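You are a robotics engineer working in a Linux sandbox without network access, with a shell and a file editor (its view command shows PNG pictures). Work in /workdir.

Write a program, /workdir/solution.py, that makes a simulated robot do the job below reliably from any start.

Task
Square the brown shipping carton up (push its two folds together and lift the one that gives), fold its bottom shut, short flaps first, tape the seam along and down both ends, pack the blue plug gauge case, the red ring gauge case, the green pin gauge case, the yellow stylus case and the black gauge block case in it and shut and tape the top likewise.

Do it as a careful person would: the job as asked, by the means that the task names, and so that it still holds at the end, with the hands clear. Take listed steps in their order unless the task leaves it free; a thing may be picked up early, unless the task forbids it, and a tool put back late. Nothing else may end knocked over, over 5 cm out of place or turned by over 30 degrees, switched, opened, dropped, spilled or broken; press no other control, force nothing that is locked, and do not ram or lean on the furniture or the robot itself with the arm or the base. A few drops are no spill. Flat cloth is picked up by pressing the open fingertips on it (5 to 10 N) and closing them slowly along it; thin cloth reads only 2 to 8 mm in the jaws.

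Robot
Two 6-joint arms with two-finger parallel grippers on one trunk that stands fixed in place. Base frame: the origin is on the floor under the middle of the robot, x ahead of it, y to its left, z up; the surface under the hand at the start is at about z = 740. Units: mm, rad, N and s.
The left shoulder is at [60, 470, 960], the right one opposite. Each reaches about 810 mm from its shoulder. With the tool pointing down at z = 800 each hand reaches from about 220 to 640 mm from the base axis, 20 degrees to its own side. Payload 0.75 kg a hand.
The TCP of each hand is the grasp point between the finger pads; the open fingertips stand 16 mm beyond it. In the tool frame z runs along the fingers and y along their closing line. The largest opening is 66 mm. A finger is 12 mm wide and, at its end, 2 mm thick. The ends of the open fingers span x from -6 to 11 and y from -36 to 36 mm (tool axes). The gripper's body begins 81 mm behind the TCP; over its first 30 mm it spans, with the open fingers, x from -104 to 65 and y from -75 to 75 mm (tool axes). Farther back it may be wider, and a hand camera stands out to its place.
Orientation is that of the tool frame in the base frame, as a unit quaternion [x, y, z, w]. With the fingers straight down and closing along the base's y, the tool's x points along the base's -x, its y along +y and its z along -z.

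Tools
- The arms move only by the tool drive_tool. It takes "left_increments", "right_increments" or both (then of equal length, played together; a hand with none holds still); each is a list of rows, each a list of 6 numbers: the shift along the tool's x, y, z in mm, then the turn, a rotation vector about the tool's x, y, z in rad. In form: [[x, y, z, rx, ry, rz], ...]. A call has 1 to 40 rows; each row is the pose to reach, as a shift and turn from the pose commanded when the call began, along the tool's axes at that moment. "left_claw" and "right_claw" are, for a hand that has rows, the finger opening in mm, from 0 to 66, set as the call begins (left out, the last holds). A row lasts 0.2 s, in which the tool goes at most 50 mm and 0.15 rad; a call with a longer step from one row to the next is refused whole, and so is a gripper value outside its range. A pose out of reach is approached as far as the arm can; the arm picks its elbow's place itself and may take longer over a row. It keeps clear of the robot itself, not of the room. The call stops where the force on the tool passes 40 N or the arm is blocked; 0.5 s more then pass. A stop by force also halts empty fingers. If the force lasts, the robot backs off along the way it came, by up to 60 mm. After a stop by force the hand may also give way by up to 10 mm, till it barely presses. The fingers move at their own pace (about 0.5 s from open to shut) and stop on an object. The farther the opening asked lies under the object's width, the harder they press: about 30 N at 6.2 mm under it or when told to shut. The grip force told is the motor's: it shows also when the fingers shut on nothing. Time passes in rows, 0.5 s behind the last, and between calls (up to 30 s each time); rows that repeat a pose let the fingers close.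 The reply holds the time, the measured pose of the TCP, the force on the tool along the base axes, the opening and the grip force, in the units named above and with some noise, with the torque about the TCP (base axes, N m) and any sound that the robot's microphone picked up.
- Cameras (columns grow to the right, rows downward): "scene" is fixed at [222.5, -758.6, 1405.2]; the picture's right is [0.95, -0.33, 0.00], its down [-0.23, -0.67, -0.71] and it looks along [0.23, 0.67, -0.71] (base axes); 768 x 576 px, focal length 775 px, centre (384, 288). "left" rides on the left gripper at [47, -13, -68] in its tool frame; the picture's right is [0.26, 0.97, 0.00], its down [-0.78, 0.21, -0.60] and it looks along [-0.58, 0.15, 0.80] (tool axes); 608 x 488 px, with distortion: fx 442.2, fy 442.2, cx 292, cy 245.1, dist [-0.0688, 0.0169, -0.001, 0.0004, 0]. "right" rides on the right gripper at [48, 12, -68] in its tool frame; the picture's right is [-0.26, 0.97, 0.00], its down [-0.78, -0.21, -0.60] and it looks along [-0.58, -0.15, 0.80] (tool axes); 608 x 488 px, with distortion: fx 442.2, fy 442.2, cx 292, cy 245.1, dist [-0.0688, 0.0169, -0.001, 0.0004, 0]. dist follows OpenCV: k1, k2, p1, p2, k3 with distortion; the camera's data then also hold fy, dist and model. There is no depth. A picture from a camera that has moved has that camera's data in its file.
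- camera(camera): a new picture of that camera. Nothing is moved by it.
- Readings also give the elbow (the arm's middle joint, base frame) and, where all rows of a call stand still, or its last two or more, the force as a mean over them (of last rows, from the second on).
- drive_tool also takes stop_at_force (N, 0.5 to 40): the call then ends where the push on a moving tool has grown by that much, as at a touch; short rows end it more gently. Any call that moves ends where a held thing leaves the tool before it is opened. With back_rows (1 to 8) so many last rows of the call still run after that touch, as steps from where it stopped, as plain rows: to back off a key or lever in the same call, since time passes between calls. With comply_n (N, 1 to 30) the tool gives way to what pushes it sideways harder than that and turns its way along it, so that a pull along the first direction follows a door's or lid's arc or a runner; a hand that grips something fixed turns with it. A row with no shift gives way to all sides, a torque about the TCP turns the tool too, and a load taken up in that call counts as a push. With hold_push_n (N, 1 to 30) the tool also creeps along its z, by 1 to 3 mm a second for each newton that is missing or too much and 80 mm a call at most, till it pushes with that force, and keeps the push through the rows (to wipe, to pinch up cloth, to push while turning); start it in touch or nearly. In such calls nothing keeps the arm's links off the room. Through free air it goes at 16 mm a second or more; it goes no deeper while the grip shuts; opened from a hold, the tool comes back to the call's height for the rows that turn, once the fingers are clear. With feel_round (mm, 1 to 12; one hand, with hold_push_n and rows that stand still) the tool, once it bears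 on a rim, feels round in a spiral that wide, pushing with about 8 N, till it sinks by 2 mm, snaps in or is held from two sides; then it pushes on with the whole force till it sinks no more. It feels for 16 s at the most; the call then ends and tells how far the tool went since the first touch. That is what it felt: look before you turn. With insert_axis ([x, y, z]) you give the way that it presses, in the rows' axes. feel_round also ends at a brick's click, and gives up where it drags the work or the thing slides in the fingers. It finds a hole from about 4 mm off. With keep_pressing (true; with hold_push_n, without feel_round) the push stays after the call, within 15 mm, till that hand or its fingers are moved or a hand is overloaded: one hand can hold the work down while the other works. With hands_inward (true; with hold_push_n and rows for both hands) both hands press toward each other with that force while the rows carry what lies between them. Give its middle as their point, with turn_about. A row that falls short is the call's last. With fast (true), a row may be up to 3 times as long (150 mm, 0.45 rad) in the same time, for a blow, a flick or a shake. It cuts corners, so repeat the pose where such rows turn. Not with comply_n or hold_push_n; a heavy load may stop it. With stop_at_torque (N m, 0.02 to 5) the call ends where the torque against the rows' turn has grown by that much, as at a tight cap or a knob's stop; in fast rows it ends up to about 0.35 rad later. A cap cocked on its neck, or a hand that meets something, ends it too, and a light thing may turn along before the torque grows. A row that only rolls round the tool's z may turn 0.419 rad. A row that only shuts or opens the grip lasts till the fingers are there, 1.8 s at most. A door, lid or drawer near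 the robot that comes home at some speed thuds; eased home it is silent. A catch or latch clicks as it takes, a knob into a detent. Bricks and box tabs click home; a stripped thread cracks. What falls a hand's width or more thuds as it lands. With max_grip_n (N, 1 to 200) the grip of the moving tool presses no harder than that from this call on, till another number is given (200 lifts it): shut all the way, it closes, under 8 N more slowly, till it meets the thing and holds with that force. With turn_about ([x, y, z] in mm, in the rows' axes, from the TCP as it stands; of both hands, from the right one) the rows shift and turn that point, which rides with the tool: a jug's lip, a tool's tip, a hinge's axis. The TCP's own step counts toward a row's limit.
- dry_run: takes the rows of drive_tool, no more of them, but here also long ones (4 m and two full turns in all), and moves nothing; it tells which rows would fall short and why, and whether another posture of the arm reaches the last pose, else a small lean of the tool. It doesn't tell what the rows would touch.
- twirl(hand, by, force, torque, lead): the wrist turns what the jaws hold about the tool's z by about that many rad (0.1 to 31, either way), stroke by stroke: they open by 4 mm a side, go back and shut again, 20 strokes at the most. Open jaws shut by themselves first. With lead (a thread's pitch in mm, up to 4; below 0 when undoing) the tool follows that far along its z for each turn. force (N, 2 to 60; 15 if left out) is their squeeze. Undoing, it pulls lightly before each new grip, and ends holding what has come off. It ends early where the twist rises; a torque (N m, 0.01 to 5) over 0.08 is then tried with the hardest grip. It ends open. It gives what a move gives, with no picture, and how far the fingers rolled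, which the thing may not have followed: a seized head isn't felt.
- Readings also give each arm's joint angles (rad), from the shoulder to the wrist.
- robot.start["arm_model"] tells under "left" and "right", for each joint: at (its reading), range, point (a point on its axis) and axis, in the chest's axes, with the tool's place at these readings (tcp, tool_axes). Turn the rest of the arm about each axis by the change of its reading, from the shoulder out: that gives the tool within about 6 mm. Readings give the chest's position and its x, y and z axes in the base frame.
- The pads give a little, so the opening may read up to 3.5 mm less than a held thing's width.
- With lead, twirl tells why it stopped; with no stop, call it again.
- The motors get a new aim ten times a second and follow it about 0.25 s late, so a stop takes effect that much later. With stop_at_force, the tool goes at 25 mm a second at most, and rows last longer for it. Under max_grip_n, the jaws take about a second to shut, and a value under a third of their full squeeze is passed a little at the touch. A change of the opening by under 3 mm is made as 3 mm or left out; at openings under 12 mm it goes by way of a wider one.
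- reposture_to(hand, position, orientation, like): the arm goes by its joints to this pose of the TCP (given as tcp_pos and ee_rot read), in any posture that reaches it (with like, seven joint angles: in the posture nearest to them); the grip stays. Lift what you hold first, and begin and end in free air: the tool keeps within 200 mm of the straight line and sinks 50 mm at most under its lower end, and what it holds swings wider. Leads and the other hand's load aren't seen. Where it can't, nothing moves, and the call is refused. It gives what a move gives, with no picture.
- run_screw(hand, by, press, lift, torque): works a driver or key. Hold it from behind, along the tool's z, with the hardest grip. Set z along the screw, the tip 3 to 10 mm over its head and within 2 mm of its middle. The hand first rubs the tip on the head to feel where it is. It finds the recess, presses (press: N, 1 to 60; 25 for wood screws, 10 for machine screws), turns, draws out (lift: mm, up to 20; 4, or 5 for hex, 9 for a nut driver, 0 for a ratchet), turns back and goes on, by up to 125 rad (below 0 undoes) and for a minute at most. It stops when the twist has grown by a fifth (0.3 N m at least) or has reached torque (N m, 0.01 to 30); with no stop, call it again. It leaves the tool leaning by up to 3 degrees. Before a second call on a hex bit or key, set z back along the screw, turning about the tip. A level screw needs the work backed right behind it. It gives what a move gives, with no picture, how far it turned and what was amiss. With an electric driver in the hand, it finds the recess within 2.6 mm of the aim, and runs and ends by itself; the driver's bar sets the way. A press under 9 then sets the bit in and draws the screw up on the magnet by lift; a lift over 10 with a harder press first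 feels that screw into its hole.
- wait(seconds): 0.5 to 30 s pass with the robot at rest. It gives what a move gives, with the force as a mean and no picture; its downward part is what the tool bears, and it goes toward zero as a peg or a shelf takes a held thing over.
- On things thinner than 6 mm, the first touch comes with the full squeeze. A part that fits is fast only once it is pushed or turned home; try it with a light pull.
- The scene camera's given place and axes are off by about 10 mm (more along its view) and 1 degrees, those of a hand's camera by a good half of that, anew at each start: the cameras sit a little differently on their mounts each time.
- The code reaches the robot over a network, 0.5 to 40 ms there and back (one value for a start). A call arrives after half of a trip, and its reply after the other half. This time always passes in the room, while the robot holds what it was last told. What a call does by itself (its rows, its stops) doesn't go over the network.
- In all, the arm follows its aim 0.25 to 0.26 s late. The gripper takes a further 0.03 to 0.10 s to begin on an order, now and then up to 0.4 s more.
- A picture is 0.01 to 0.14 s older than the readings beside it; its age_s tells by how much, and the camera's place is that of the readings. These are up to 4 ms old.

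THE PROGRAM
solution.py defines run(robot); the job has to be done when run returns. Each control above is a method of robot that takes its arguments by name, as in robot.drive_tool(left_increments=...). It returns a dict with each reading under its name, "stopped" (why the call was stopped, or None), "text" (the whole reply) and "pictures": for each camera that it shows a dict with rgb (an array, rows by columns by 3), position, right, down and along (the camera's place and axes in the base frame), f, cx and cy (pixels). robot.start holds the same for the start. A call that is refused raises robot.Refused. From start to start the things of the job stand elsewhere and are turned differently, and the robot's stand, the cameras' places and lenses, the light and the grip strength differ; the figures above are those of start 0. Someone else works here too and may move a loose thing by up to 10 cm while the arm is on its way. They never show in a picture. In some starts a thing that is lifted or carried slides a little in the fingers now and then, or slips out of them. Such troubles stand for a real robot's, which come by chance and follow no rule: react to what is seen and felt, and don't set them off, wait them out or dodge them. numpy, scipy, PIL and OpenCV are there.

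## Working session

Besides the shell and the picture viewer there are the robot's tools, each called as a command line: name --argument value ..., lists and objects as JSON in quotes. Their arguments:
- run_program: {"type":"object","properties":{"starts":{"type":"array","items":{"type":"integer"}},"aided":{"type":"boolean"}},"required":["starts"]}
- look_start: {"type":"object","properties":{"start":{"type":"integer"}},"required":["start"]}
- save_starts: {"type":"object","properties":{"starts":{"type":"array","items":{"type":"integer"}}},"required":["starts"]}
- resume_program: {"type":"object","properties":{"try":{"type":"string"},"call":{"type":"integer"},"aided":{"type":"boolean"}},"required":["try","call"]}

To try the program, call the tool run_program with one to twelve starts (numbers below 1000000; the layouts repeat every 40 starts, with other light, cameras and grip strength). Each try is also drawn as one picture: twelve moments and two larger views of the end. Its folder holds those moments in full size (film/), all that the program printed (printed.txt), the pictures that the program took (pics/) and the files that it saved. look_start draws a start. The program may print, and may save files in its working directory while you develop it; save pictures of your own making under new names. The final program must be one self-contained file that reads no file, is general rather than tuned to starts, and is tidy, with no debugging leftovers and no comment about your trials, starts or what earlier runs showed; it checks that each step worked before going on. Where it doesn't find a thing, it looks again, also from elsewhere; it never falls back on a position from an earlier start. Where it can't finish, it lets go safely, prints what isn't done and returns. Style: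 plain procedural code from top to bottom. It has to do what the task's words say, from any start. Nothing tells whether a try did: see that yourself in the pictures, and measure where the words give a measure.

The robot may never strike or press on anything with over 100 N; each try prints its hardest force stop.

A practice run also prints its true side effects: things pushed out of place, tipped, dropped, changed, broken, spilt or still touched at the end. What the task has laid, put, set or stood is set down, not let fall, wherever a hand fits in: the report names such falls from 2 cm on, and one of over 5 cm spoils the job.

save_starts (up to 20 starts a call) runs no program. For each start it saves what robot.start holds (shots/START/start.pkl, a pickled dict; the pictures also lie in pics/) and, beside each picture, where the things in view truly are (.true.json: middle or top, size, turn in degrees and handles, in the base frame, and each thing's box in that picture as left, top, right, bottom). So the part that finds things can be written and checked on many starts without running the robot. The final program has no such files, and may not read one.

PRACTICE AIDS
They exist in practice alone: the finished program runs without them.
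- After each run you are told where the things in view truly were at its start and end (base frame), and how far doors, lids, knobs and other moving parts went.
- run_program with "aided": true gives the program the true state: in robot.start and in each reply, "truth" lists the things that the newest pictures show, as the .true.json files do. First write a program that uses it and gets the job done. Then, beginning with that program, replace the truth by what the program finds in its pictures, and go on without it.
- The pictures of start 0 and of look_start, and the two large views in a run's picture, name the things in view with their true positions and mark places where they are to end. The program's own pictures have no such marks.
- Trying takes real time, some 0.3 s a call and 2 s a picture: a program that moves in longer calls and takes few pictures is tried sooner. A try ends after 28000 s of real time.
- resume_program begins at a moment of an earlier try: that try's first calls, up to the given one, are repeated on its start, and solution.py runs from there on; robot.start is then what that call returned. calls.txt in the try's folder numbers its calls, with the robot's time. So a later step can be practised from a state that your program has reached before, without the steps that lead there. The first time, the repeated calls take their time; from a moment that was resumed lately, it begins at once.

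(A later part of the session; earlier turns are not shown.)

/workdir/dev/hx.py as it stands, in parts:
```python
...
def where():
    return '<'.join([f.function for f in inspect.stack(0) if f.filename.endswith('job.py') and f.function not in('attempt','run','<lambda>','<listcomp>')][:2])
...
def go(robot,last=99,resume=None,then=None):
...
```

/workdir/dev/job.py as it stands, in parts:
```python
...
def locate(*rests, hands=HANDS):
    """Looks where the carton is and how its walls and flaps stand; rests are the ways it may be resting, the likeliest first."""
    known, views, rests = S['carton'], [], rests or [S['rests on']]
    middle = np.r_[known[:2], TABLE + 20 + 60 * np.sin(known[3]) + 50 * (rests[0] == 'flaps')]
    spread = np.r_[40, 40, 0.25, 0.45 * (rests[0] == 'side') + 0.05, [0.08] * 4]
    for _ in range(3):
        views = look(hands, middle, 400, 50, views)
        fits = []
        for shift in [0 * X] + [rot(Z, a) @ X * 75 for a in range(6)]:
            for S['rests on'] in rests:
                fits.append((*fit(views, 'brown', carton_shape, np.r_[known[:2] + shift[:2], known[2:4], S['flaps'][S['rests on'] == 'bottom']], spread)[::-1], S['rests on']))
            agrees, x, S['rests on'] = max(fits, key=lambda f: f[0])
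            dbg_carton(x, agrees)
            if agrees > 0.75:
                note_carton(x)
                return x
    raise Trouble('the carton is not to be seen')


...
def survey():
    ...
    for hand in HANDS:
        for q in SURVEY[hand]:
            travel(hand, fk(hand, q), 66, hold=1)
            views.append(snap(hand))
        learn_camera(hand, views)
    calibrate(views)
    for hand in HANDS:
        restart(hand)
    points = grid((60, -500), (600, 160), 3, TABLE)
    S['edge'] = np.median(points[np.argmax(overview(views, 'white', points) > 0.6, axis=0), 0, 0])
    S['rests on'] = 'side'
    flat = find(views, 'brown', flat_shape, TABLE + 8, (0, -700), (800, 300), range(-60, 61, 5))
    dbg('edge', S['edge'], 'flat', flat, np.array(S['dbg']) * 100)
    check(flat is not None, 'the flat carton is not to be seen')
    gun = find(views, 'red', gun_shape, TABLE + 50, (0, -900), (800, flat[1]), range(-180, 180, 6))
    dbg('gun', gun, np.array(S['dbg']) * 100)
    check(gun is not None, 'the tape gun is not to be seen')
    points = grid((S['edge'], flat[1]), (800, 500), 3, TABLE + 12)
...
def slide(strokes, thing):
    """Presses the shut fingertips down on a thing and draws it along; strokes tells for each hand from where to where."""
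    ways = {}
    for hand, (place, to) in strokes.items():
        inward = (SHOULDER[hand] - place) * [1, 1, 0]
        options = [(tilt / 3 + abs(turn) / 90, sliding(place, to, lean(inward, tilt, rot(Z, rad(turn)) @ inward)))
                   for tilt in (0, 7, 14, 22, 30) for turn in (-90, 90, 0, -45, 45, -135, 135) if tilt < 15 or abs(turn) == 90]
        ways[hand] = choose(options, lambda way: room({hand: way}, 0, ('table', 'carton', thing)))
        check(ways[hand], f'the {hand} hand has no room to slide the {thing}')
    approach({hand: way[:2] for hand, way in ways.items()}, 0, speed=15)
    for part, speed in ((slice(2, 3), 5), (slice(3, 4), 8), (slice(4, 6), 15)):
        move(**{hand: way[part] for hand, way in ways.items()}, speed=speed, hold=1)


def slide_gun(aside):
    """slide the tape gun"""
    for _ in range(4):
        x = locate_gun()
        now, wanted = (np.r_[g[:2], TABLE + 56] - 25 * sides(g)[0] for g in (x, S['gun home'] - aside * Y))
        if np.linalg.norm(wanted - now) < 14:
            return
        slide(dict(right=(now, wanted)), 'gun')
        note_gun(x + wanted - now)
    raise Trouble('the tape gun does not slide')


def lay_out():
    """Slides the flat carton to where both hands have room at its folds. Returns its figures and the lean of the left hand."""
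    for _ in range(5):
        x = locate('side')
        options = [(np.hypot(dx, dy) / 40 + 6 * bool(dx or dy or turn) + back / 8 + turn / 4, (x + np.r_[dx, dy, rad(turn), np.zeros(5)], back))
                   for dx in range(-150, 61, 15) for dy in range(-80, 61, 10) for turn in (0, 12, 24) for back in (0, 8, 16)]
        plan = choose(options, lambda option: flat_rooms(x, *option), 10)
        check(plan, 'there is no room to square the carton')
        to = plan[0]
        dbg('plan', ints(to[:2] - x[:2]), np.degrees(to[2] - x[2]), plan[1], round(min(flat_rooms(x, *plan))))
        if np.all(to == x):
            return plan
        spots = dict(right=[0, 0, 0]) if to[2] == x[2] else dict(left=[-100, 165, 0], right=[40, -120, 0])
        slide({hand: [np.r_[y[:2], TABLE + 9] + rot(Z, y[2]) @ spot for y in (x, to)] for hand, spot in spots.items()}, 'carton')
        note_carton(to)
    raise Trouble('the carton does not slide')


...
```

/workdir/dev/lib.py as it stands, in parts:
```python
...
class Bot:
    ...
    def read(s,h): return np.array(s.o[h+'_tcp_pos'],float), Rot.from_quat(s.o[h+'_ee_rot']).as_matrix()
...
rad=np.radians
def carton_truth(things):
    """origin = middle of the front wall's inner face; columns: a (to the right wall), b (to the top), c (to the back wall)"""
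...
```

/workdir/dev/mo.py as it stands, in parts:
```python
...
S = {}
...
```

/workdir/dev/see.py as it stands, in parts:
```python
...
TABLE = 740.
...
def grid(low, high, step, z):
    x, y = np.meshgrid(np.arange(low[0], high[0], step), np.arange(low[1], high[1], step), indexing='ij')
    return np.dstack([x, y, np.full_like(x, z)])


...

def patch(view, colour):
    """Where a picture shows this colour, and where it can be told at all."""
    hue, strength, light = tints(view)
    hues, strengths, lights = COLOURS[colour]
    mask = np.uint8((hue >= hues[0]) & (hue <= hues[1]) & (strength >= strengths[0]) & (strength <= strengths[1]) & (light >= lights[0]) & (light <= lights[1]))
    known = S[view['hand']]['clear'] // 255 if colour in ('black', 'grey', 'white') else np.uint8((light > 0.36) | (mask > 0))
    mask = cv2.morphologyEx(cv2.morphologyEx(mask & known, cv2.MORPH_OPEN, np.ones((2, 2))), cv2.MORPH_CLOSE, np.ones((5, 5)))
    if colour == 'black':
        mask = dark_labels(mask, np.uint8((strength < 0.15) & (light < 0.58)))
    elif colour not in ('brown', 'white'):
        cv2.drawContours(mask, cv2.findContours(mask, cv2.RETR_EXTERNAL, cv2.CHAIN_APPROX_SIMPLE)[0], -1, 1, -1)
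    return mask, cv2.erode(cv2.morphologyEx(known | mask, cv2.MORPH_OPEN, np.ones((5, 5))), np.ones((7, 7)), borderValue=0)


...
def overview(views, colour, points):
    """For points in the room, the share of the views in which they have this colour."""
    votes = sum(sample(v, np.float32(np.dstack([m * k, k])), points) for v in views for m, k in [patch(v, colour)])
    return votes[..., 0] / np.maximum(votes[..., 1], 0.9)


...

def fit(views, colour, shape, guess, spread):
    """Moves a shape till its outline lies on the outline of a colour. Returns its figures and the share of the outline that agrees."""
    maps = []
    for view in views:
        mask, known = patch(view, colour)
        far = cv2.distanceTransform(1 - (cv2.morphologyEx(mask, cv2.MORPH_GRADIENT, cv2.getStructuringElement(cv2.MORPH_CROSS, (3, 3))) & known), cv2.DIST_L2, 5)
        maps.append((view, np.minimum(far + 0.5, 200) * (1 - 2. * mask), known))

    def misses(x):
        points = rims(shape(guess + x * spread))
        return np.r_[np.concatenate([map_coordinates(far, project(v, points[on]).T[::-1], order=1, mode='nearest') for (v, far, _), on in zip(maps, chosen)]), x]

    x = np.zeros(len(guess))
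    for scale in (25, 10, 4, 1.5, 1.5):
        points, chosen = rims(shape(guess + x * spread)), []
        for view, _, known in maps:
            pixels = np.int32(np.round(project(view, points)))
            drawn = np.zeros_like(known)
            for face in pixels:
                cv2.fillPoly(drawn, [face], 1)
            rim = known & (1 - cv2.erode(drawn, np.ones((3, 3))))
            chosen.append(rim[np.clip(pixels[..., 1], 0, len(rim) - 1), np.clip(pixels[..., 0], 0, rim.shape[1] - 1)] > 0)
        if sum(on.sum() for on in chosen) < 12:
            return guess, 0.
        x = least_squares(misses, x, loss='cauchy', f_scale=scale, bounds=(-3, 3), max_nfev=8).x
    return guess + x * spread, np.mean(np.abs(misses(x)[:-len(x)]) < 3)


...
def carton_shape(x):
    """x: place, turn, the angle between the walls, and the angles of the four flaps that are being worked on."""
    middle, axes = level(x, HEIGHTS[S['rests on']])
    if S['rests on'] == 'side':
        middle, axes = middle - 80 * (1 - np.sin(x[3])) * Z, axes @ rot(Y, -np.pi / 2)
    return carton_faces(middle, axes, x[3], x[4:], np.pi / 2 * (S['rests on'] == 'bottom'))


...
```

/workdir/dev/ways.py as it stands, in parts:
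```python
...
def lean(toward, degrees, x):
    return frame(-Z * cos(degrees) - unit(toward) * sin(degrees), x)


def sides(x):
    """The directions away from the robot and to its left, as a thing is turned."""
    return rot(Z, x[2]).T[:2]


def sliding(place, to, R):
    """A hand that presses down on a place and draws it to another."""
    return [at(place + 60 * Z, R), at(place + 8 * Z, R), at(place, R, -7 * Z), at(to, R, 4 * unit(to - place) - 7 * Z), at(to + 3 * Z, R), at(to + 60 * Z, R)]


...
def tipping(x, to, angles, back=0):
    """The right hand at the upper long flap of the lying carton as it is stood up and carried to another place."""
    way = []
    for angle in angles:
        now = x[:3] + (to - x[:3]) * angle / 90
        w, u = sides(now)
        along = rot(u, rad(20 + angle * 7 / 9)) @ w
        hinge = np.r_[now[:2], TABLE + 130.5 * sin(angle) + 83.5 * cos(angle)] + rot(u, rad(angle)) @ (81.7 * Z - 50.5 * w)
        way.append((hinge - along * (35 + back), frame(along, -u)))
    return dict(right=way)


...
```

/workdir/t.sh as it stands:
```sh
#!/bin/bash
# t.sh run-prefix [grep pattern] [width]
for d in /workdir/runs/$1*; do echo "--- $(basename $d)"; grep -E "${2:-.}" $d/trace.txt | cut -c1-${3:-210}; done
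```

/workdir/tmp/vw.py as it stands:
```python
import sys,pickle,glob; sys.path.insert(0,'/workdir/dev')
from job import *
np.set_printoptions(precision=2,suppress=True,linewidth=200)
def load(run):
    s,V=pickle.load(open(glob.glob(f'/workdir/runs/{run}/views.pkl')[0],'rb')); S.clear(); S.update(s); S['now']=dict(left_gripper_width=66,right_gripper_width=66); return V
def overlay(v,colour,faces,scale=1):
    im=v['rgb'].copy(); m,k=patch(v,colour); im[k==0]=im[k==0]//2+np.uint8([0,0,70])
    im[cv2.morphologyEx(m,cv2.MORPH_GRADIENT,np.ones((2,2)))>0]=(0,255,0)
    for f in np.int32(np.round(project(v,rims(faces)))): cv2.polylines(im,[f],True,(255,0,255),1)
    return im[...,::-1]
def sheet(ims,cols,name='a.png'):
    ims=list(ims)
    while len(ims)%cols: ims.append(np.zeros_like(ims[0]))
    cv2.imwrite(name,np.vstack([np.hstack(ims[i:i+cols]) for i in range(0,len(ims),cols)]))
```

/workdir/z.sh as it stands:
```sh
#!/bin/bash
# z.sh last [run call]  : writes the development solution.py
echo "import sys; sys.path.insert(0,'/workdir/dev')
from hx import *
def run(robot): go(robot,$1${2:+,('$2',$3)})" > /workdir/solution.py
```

```bash
cd /workdir; python3 - <<'E'
import re
j=open('dev/job.py').read(); w=open('dev/ways.py').read()
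j=j.replace("if agrees > 0.75:","if agrees > 0.5 + 0.25 * (x[3] < 0.5):")
j=j.replace("S['edge'] = np.median(points[np.argmax(overview(views, 'white', points) > 0.6, axis=0), 0, 0])","S['edge'] = np.percentile(points[np.argmax(overview(views, 'white', points) > 0.6, axis=0), 0, 0], 25)")
j=j.replace("points = grid((60, -500), (600, 160), 3, TABLE)","points = grid((60, -600), (600, 300), 3, TABLE)")
j=j.replace('''    for hand, (place, to) in strokes.items():
        inward = (SHOULDER[hand] - place) * [1, 1, 0]
        options = [(tilt / 3 + abs(turn) / 90, sliding(place, to, lean(inward, tilt, rot(Z, rad(turn)) @ inward)))
                   for tilt in''','''    for hand, choice in strokes.items():
        inward = (SHOULDER[hand] - choice[0][0]) * [1, 1, 0]
        options = [(tilt / 3 + abs(turn) / 90 + 2 * i, sliding(place, to, lean(inward, tilt, rot(Z, rad(turn)) @ inward))) for i, (place, to) in enumerate(choice)
                   for tilt in''')
j=j.replace("strokes tells for each hand from where to where.","strokes lists for each hand from where to where it may go.")
j=j.replace("slide(dict(right=(now, wanted)), 'gun')","slide(dict(right=[(now, wanted)]), 'gun')")
j=j.replace('''spots = dict(right=[0, 0, 0]) if to[2] == x[2] else dict(left=[-100, 165, 0], right=[40, -120, 0])
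        slide({hand: [np.r_[y[:2], TABLE + 9] + rot(Z, y[2]) @ spot for y in (x, to)] for hand, spot in spots.items()}, 'carton')''',
'''spots = dict(right=[(0, 0)]) if to[2] == x[2] else dict(left=[(-100, 165), (-50, 170), (0, 175)], right=[(40, -120)])
        slide({hand: [[np.r_[y[:2], TABLE + 9] + spot @ sides(y) for y in (x, to)] for spot in spots[hand]] for hand in spots}, 'carton')''')
w=w.replace('''        now = x[:3] + (to - x[:3]) * angle / 90
        w, u = sides(now)
        along = rot''','''        now = x[:3] + (to - x[:3]) * min(angle / 55, 1) - np.interp(angle, [0, 55, 85], [0, 35, 0]) * Y
        w, u = sides(now)
        along = rot''')
open('dev/job.py','w').write(j); open('dev/ways.py','w').write(w)
E
./z.sh 10 062_start38 86; (nohup top -b -d 10 -n 200 -w 150 > tmp/top.log 2>&1 &)
```

```text
(no output)
```

resume_program --try "062_start38" --call 86 --aided true

```text
start 38: the program ran to its end; ended at 283 s after 25 calls; force stops 0; side effects: rp carton back bottom is still touched; rp carton front bottom is still touched; picture: runs/063_start38/film.png
truly, at the start (base frame, mm): brown shipping carton middle [410.0, -100.0, 742.0], turned -90.0 degrees; blue plug gauge case middle [492.0, 206.0, 758.0], turned -90.0 degrees; brown shipping carton inside top [365.0, -100.0, 823.0], turned -90.0 degrees; red ring gauge case middle [512.0, 120.0, 759.0], turned -90.0 degrees; green pin gauge case middle [350.0, 120.0, 760.0], turned -90.0 degrees; yellow stylus case middle [365.0, 206.0, 757.0], turned -90.0 degrees; black gauge block case middle [430.0, 120.0, 758.0], turned -90.0 degrees; grey outgoing tray middle [430.0, 160.0, 748.0], turned -90.0 degrees; brown shipping carton left bottom flap middle [323.0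, -65.0, 748.0], turned to 0.0 degrees (shut 90.0, open 0.0); brown shipping carton front bottom flap middle [319.0, -100.0, 742.0], turned to 0.0 degrees (shut 90.0, open 0.0); brown shipping carton left wall middle [410.0, -65.0, 748.0], turned to 2.0 degrees (shut 90.0, open 0.0); brown shipping carton back bottom flap middle [319.0, -260.0, 751.0], turned to 0.0 degrees (shut 90.0, open 0.0); brown shipping carton back wall middle [410.0, -260.0, 751.0], turned to 178.0 degrees (shut 90.0, open 0.0); brown shipping carton right bottom flap middle [323.0, -295.0, 745.0], turned to -0.0 degrees (shut 90.0, open 0.0); brown shipping carton left top flap middle [497.0, -65.0, 748.0], turned to 0.0 degrees (shut 90.0, open 0.0); brown shipping carton front top flap middle [501.0, -100.0, 742.0], turned to 0.0 degrees (shut 90.0, open 0.0)
truly, at the end (base frame, mm): brown shipping carton middle [303.0, -126.0, 871.0], turned -102.0 degrees; blue plug gauge case middle [492.0, 206.0, 758.0], turned -90.0 degrees; brown shipping carton inside top [383.0, -143.0, 916.0], turned -102.0 degrees; yellow stylus case middle [365.0, 206.0, 757.0], turned -90.0 degrees; brown shipping carton left bottom flap middle [397.0, -72.0, 918.0], turned to 89.7 degrees (shut 90.0, open 0.0); brown shipping carton front bottom flap middle [343.0, -135.0, 926.0], turned to 85.1 degrees (shut 90.0, open 0.0); brown shipping carton back bottom flap middle [422.0, -158.0, 922.0], turned to 89.8 degrees (shut 90.0, open 0.0); brown shipping carton back wall middle [462.0, -167.0, 871.0], turned to 92.4 degrees (shut 90.0, open 0.0); brown shipping carton left wall middle [407.0, -32.0, 871.0], turned to 87.6 degrees (shut 90.0, open 0.0); brown shipping carton right bottom flap middle [368.0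, -221.0, 916.0], turned to 93.5 degrees (shut 90.0, open 0.0); brown shipping carton front top flap middle [304.0, -126.0, 780.0], turned to 1.0 degrees (shut 90.0, open 0.0); brown shipping carton left top flap middle [407.0, -32.0, 784.0], turned to -0.0 degrees (shut 90.0, open 0.0); brown shipping carton back top flap middle [462.0, -167.0, 780.0], turned to -0.6 degrees (shut 90.0, open 0.0); brown shipping carton right wall middle [358.0, -261.0, 871.0], turned to 87.6 degrees (shut 90.0, open 0.0); brown shipping carton right top flap middle [358.0, -261.0, 784.0], turned to 0.0 degrees (shut 90.0, open 0.0); parcel leaflet middle [720.0, -170.0, 873.0], turned -90.0 degrees
truly, parts that move: brown shipping carton left bottom flap turns from 90 (shut) to 0 (open) degrees: 0 at the start, 0 to 142.5 on the way, 89.7 at the end; brown shipping carton front bottom flap turns from 90 (shut) to 0 (open) degrees: 0 at the start, -1.5 to 85.1 on the way, 85.1 at the end; brown shipping carton left wall turns from 90 (shut) to 0 (open) degrees: 2 at the start, 2 to 135 on the way, 87.6 at the end; brown shipping carton back bottom flap turns from 90 (shut) to 0 (open) degrees: 0 at the start, -12.3 to 89.8 on the way, 89.8 at the end; brown shipping carton back wall turns from 90 (shut) to 0 (open) degrees: 178 at the start, 45 to 178 on the way, 92.4 at the end; brown shipping carton right bottom flap turns from 90 (shut) to 0 (open) degrees: -0 at the start, -0 to 153.7 on the way, 93.5 at the end; brown shipping carton left top flap turns from 90 (shut) to 0 (open) degrees: 0 at the start, 0 to 0 on the way, -0 at the end; brown shipping carton front top flap turns from 90 (shut) to 0 (open) degrees: 0 at the start, 0 to 1.4 on the way, 1 at the end
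```

```bash
cd /workdir; ./t.sh 063; grep -A3 "PID USER" tmp/top.log | grep -v "PID\|--" | awk '{print $9,$10,$12}' | head -60 | tr '\n' ';'
```

```text
--- 063_start38
=== step 3 stand_up call 86 t=201 real 304
   . 86 place [385 -165 0] 21.81
#88 approach<stand_up r[331 -114 911] e[-1 1 0] F[-1 -5 1] w60   | LW=93 M[399 -116 823] y-1 t-0,-0 
#89 stand_up r[332 -112 912] e[0 3 0] F[-1 -2 2] w4   | BBF=-12 LW=92 M[401 -115 825] y-2 t0,1 
#90 stand_up r[466 -168 943] e[0 -1 3] F[-7 -6 0] w3   | LW=80 M[386 -151 872] y-1 t-0,90 
#91 stand_up r[467 -168 943] e[0 -1 3] F[-1 0 0] w29   | LW=80 M[387 -152 871] y-0 t-0,90 
#92 stand_up r[467 -168 1018] e[0 -1 -2] F[-8 -6 -4] w29   | LW=80 M[387 -152 871] y-0 t-0,90 
   . 96 locate flaps [386 -151] [-1 81 7 1 0 0] q0.59 | LW=80 M[387 -152 871] y-0 t0,90
=== step 4 fold_short call 96 t=224 real 342
#99 approach<fold_short l[411 23 950] e[0 1 -2] F[-6 6 -2] w66 r[407 -324 952] e[-1 0 0] F[-1 0 -3] w66   | LW=80 M[387 -152 872] y-0 t-0,90 
#100 fold_short l[411 -30 877] e[0 -5 7] F[7 -12 2] w66 r[409 -273 872] e[0 3 2] F[-1 2 7] w66   | LBF=142 LW=87 RBF=148 M[387 -149 871] y-2 t0,90 
#101 fold_short l[410 -28 878] e[-1 -3 8] F[0 -5 -1] w66 r[408 -275 868] e[0 1 -1] F[-1 1 4] w66   | LBF=142 LW=86 RBF=154 M[387 -148 871] y-2 t-0,90 
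#102 fold_short l[412 -43 932] e[1 0 -1] F[7 -9 0] w66 r[409 -259 930] e[0 0 -3] F[0 1 -3] w66   | LBF=87 LW=88 RBF=94 M[387 -149 871] y-2 t0,90 
#103 fold_short l[411 -30 1016] e[0 0 -1] F[-1 1 -4] w66 r[408 -271 1013] e[-1 1 -3] F[1 1 -3] w66   | LBF=87 LW=88 RBF=94 M[387 -149 871] y-2 t0,90 
=== step 5 fold_long call 103 t=265 real 429
   . 107 locate flaps [390 -140] [-3 84 0 76 -2 88] q0.52 | LBF=87 LW=88 RBF=94 M[387 -149 871] y-2 t0,90
#110 approach<fold_long l[284 -89 979] e[0 0 -2] F[-3 8 -2] w0 r[500 -99 975] e[-1 2 -6] F[9 5 1] w0   | LBF=87 LW=88 RBF=94 M[387 -149 871] y-2 t-0,90 
#111 fold_long l[363 -101 931] e[-8 -7 11] F[-2 -5 7] w0 r[419 -98 927] e[5 -2 6] F[4 0 8] w0   | BBF=90 FBF=85 LBF=90 LW=88 RBF=94 M[383 -146 871] y-12 t0,90 
  !!  Trouble('a long flap does not go down') ['fold_long:241', 'check:15']
FAILED
0.0 0.3 process_api;0.0 0.0 kthreadd;0.0 0.0 pool_workqueue_release;0.7 0.6 python3.13;0.3 0.3 process_api;0.2 0.0 kdamond.0;0.7 0.6 python3.13;0.3 0.0 kdamond.0;0.1 0.3 process_api;0.6 0.6 python3.13;0.4 0.0 kdamond.0;0.3 0.3 process_api;0.8 0.6 python3.13;0.3 0.0 kdamond.0;0.2 0.3 process_api;0.6 0.6 python3.13;0.3 0.0 kdamond.0;0.2 0.3 process_api;0.7 0.6 python3.13;0.2 0.3 process_api;0.2 0.0 kdamond.0;0.8 0.6 python3.13;0.3 0.0 kdamond.0;0.2 0.3 process_api;4.3 2.4 python3.13;0.6 0.6 python3.13;0.4 0.3 process_api;0.7 0.6 python3.13;0.4 0.0 kdamond.0;0.2 0.3 process_api;0.7 0.6 python3.13;0.3 0.0 kdamond.0;0.2 0.3 process_api;0.8 0.6 python3.13;0.3 0.0 kdamond.0;0.2 0.3 process_api;0.5 0.6 python3.13;0.3 0.3 process_api;0.3 0.0 kdamond.0;0.8 0.6 python3.13;0.3 0.0 kdamond.0;0.2 0.3 process_api;0.7 0.6 python3.13;0.3 0.0 kdamond.0;0.2 0.3 process_api;0.6 0.6 python3.13;0.3 0.3 process_api;0.3 0.0 kdamond.0;0.7 0.6 python3.13;0.3 0.0 kdamond.0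;0.2 0.3 process_api;0.6 0.6 python3.13;0.3 0.0 kdamond.0;0.2 0.3 process_api;0.7 0.6 python3.13;0.3 0.0 kdamond.0;0.2 0.3 process_api;0.7 0.6 python3.13;0.3 0.0 kdamond.0;0.2 0.3 process_api;
```

```bash
cd /workdir/tmp; pkill top; cat > v1.py <<'E'
from vw import *
V=load(sys.argv[1]); ns=list(map(int,sys.argv[2:]))
ims=[]
for v in V:
    print(v['n'],v['hand'],v['where'],v['eye'].round())
from lib import carton_truth
S['rests on']='flaps'
xs={96:np.r_[386,-151,rad([-1,81,7,1,0,0])],107:np.r_[390,-140,rad([-3,84,0,76,-2,88])]}
for v in V:
    x=xs[96 if v['n']<100 else 107]
    ims.append(overlay(v,'brown',carton_shape(x)))
sheet(ims,2)
E
python3 v1.py 063_start38
```

```text
95 left look<locate [ 258.   49. 1169.]
96 right look<locate [ 441. -342. 1216.]
106 left look<locate [ 256.   65. 1166.]
107 right look<locate [ 258. -368. 1172.]
```

View /workdir/tmp/a.png

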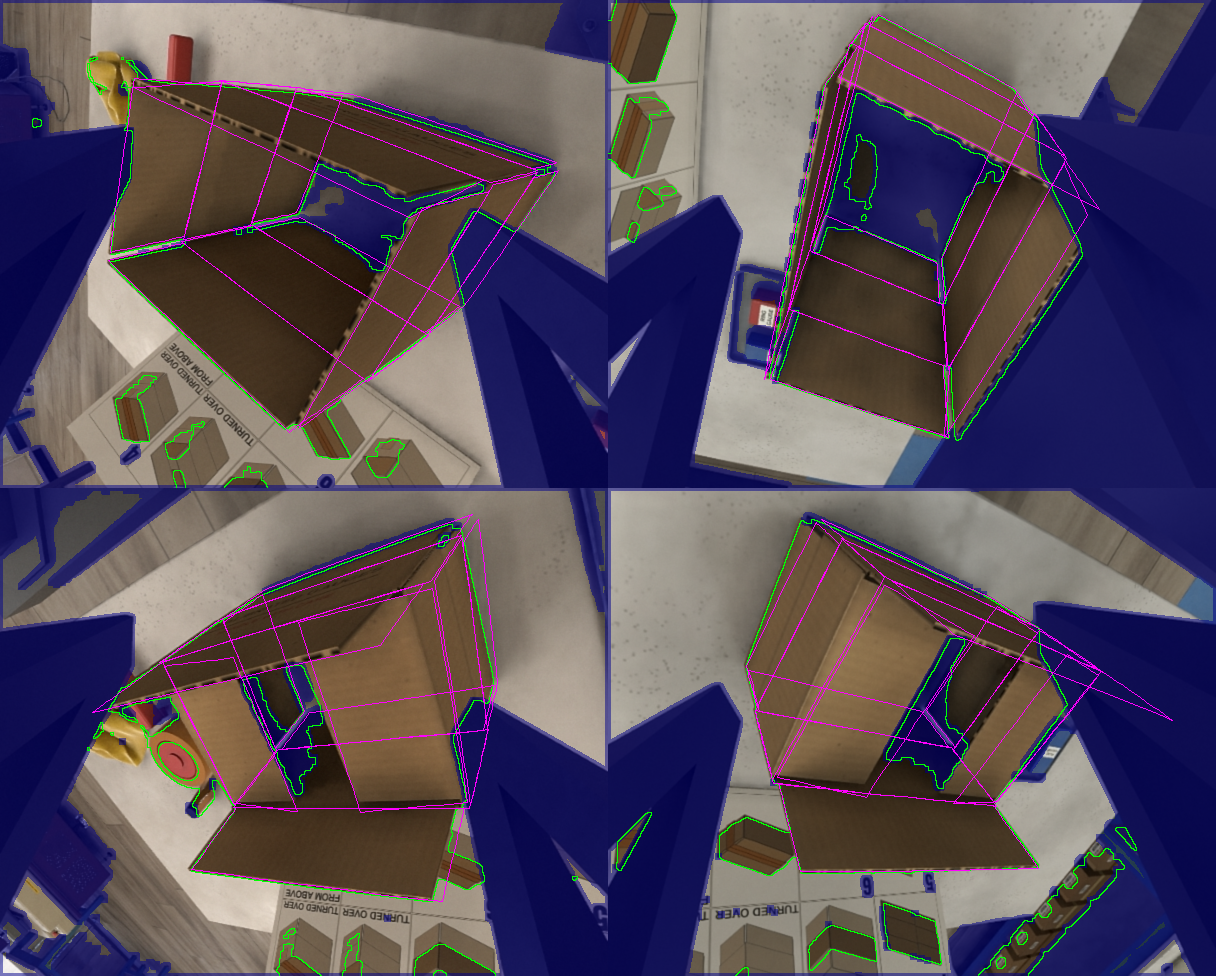

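View /workdir/runs/063_start38/film.png

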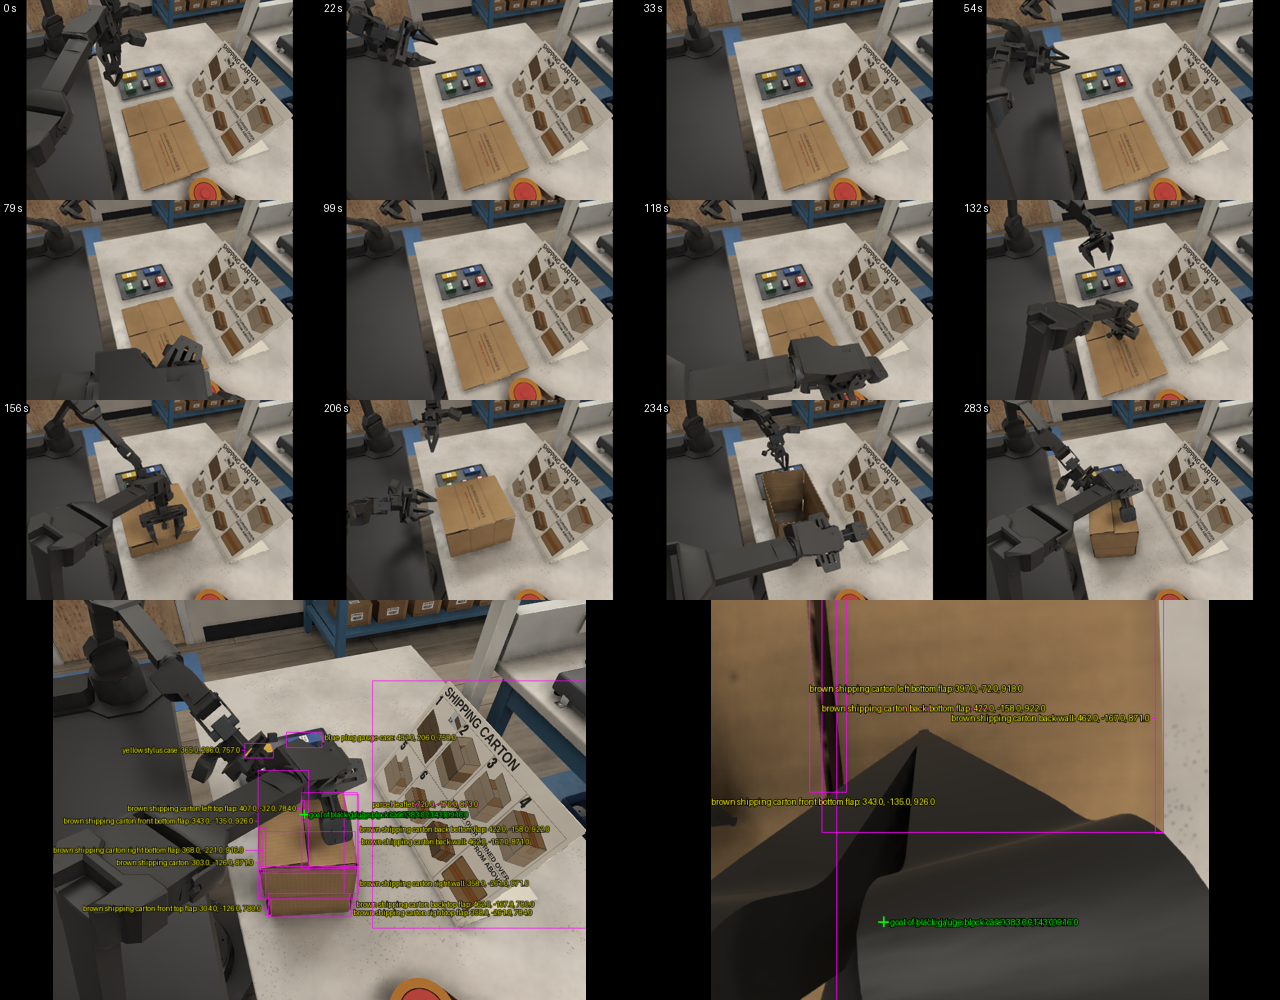

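```bash
cd /workdir; python3 - <<'E'
s=open('dev/see.py').read()
s=s.replace("def fit(views, colour, shape, guess, spread):","def fit(views, colour, shape, guess, spread, reach=25):")
s=s.replace("for scale in (25, 10, 4, 1.5, 1.5):","for scale in np.maximum(reach / 2.5 ** np.arange(5), 1.5):")
s=s.replace('''            rim = known & (1 - cv2.erode(drawn, np.ones((3, 3))))''','''            drawn = filled(cv2.morphologyEx(drawn, cv2.MORPH_CLOSE, np.ones((9, 9))))
            rim = known & (1 - cv2.erode(drawn, np.ones((3, 3))))''')
s=s.replace('''        cv2.drawContours(mask, cv2.findContours(mask, cv2.RETR_EXTERNAL, cv2.CHAIN_APPROX_SIMPLE)[0], -1, 1, -1)
''','''        mask = filled(mask)
''')
s=s.replace('''def patch(view, colour):''','''def filled(mask):
    return cv2.drawContours(mask, cv2.findContours(mask, cv2.RETR_EXTERNAL, cv2.CHAIN_APPROX_SIMPLE)[0], -1, 1, -1)


def patch(view, colour):''')
open('dev/see.py','w').write(s)
E
cat > tmp/v2.py <<'E'
from vw import *
from lib import carton_truth
import itertools,time
def tx(v):
    C,R,th=carton_truth(v['truth']); M=C+80*(R[:,0]*np.cos(th)+R[:,2]*np.sin(th)); u=-R[:,0]
    rest='side' if R[2,2]>0.7 else 'flaps' if R[2,1]<0 else 'bottom'
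    end='top' if rest=='bottom' else 'bottom'; T={t['name']:t for t in v['truth']}
    names=('front','left','back','right') if rest!='bottom' else ('back','left','front','right')
    fl=[T.get(f'brown shipping carton {n} {end} flap',{}).get('now',0) for n in names]
    return rest,np.r_[M[:2],np.arctan2(-u[0],u[1]),th,rad(fl)]
def groups(run):
    V=load(run); V=[v for v in V if v['where']=='look<locate']; out=[]
    for v in V:
        if out and v['n']-out[-1][-1]['n']<=1: out[-1].append(v)
        else: out.append([v])
    return out
if __name__=='__main__':
  rng=np.random.default_rng(0)
  for run in sys.argv[1:]:
    for g in groups(run):
        S['rests on'],t=tx(g[-1]); spread=np.r_[40,40,.25,.45*(S['rests on']=='side')+.08,[.08]*4]
        out=f"{run} {g[0]['n']} {S['rests on']} th{np.degrees(t[3]):.0f}"
        for reach in (25,4):
          for k in range(3):
            x0=t+np.r_[rng.normal(size=2)*6,rng.normal(size=6)*.05]*(k>0)
            x,q=fit(g,'brown',carton_shape,x0,spread,reach); d=x-t
            out+=f" |{d[0]:.0f},{d[1]:.0f},{np.degrees(d[2]):.0f},{np.degrees(d[3]):.0f} q{q:.2f}"
        print(out,flush=True)
E
cd tmp; python3 v2.py 063_start38 062_start2 062_start38 062_start27 061_start7
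```

```text
063_start38 95 flaps th80 |-2,1,-0,-1 q0.72 |-2,1,0,-1 q0.70 |-2,1,-0,-1 q0.70 |-2,2,-0,-1 q0.71 |-2,2,-0,-1 q0.71 |-6,3,2,-2 q0.68
063_start38 106 flaps th88 |3,2,0,1 q0.80 |3,2,0,1 q0.80 |3,2,0,1 q0.80 |3,2,0,1 q0.80 |3,2,0,1 q0.80 |3,2,0,1 q0.80
062_start2 59 side th2 |3,0,-0,-1 q0.89 |3,0,-0,-1 q0.90 |3,0,-0,-1 q0.88 |3,0,-0,-1 q0.89 |3,0,-0,-1 q0.87 |3,0,-0,-1 q0.89
062_start2 69 side th2 |3,-1,-0,-0 q0.93 |3,-1,-0,-0 q0.93 |3,-1,-0,-0 q0.93 |3,-1,-0,-0 q0.93 |3,-2,-0,0 q0.91 |3,-1,-0,-0 q0.93
062_start2 86 side th93 |3,2,-0,-0 q0.88 |3,2,-0,-0 q0.86 |3,1,-0,-0 q0.82 |3,1,-0,-0 q0.87 |3,2,-0,-0 q0.86 |3,2,-0,-0 q0.90
062_start2 96 flaps th80 |1,-1,-1,0 q0.94 |1,-0,-1,0 q0.92 |1,-1,-1,0 q0.94 |1,-1,-1,0 q0.94 |1,-0,-1,0 q0.93 |1,-0,-1,0 q0.94
062_start2 100 flaps th80 |7,3,-2,2 q0.59 |7,3,-3,2 q0.58 |7,3,-3,2 q0.60 |1,3,0,-1 q0.61 |7,3,-3,2 q0.59 |1,3,0,-1 q0.55
062_start2 104 flaps th80 |3,3,-0,0 q0.81 |4,3,-0,0 q0.81 |4,3,0,1 q0.81 |3,3,-1,0 q0.80 |3,3,-1,0 q0.80 |4,3,-0,0 q0.80
062_start38 59 side th2 |1,1,-0,-1 q0.79 |1,1,-0,-1 q0.80 |1,1,-0,-1 q0.79 |1,1,-0,-1 q0.79 |1,1,-0,-1 q0.79 |1,2,-0,-1 q0.79
062_start38 68 side th2 |2,-2,-0,-2 q0.82 |2,-1,-0,-2 q0.83 |1,-1,-0,-2 q0.82 |2,-2,-0,-2 q0.83 |2,-2,-0,-2 q0.83 |2,-2,-0,-2 q0.83
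062_start38 85 side th93 |0,1,-0,-0 q0.88 |1,1,-0,-0 q0.87 |1,2,-0,-0 q0.88 |0,1,-0,-0 q0.86 |1,1,-0,-0 q0.87 |1,2,-0,-0 q0.88
062_start38 95 flaps th84 |-2,2,0,-1 q0.71 |-2,2,-0,-1 q0.72 |-1,2,-0,-1 q0.72 |-2,2,-0,-1 q0.71 |1,0,1,-1 q0.70 |-2,2,-0,-1 q0.72
062_start38 99 flaps th84 |3,-1,-0,-1 q0.73 |0,-3,0,-1 q0.73 |6,-4,2,-5 q0.81 |0,-3,-0,-1 q0.78 |0,-3,0,-2 q0.74 |2,-3,1,-2 q0.80
062_start38 103 flaps th84 |-0,-3,-0,-1 q0.75 |2,-2,-1,-1 q0.73 |0,-3,-0,-1 q0.76 |0,-3,-0,-1 q0.75 |-0,-3,-0,-0 q0.81 |5,-3,2,-4 q0.82
061_start7 59 side th2 |-6,8,1,0 q0.88 |-6,8,1,0 q0.88 |-6,8,1,0 q0.88 |-6,8,1,0 q0.87 |-6,8,1,0 q0.87 |-6,8,1,0 q0.87
061_start7 68 side th2 |-5,5,0,-0 q0.87 |-5,5,0,-0 q0.87 |-5,5,0,-0 q0.87 |-5,5,0,-0 q0.85 |-5,5,0,-0 q0.88 |-5,5,0,-0 q0.87
061_start7 85 side th93 |-7,6,0,-1 q0.84 |-7,6,0,-1 q0.85 |-7,6,0,-1 q0.85 |-7,6,0,-1 q0.85 |-7,6,0,-1 q0.85 |-7,6,0,-1 q0.85
```

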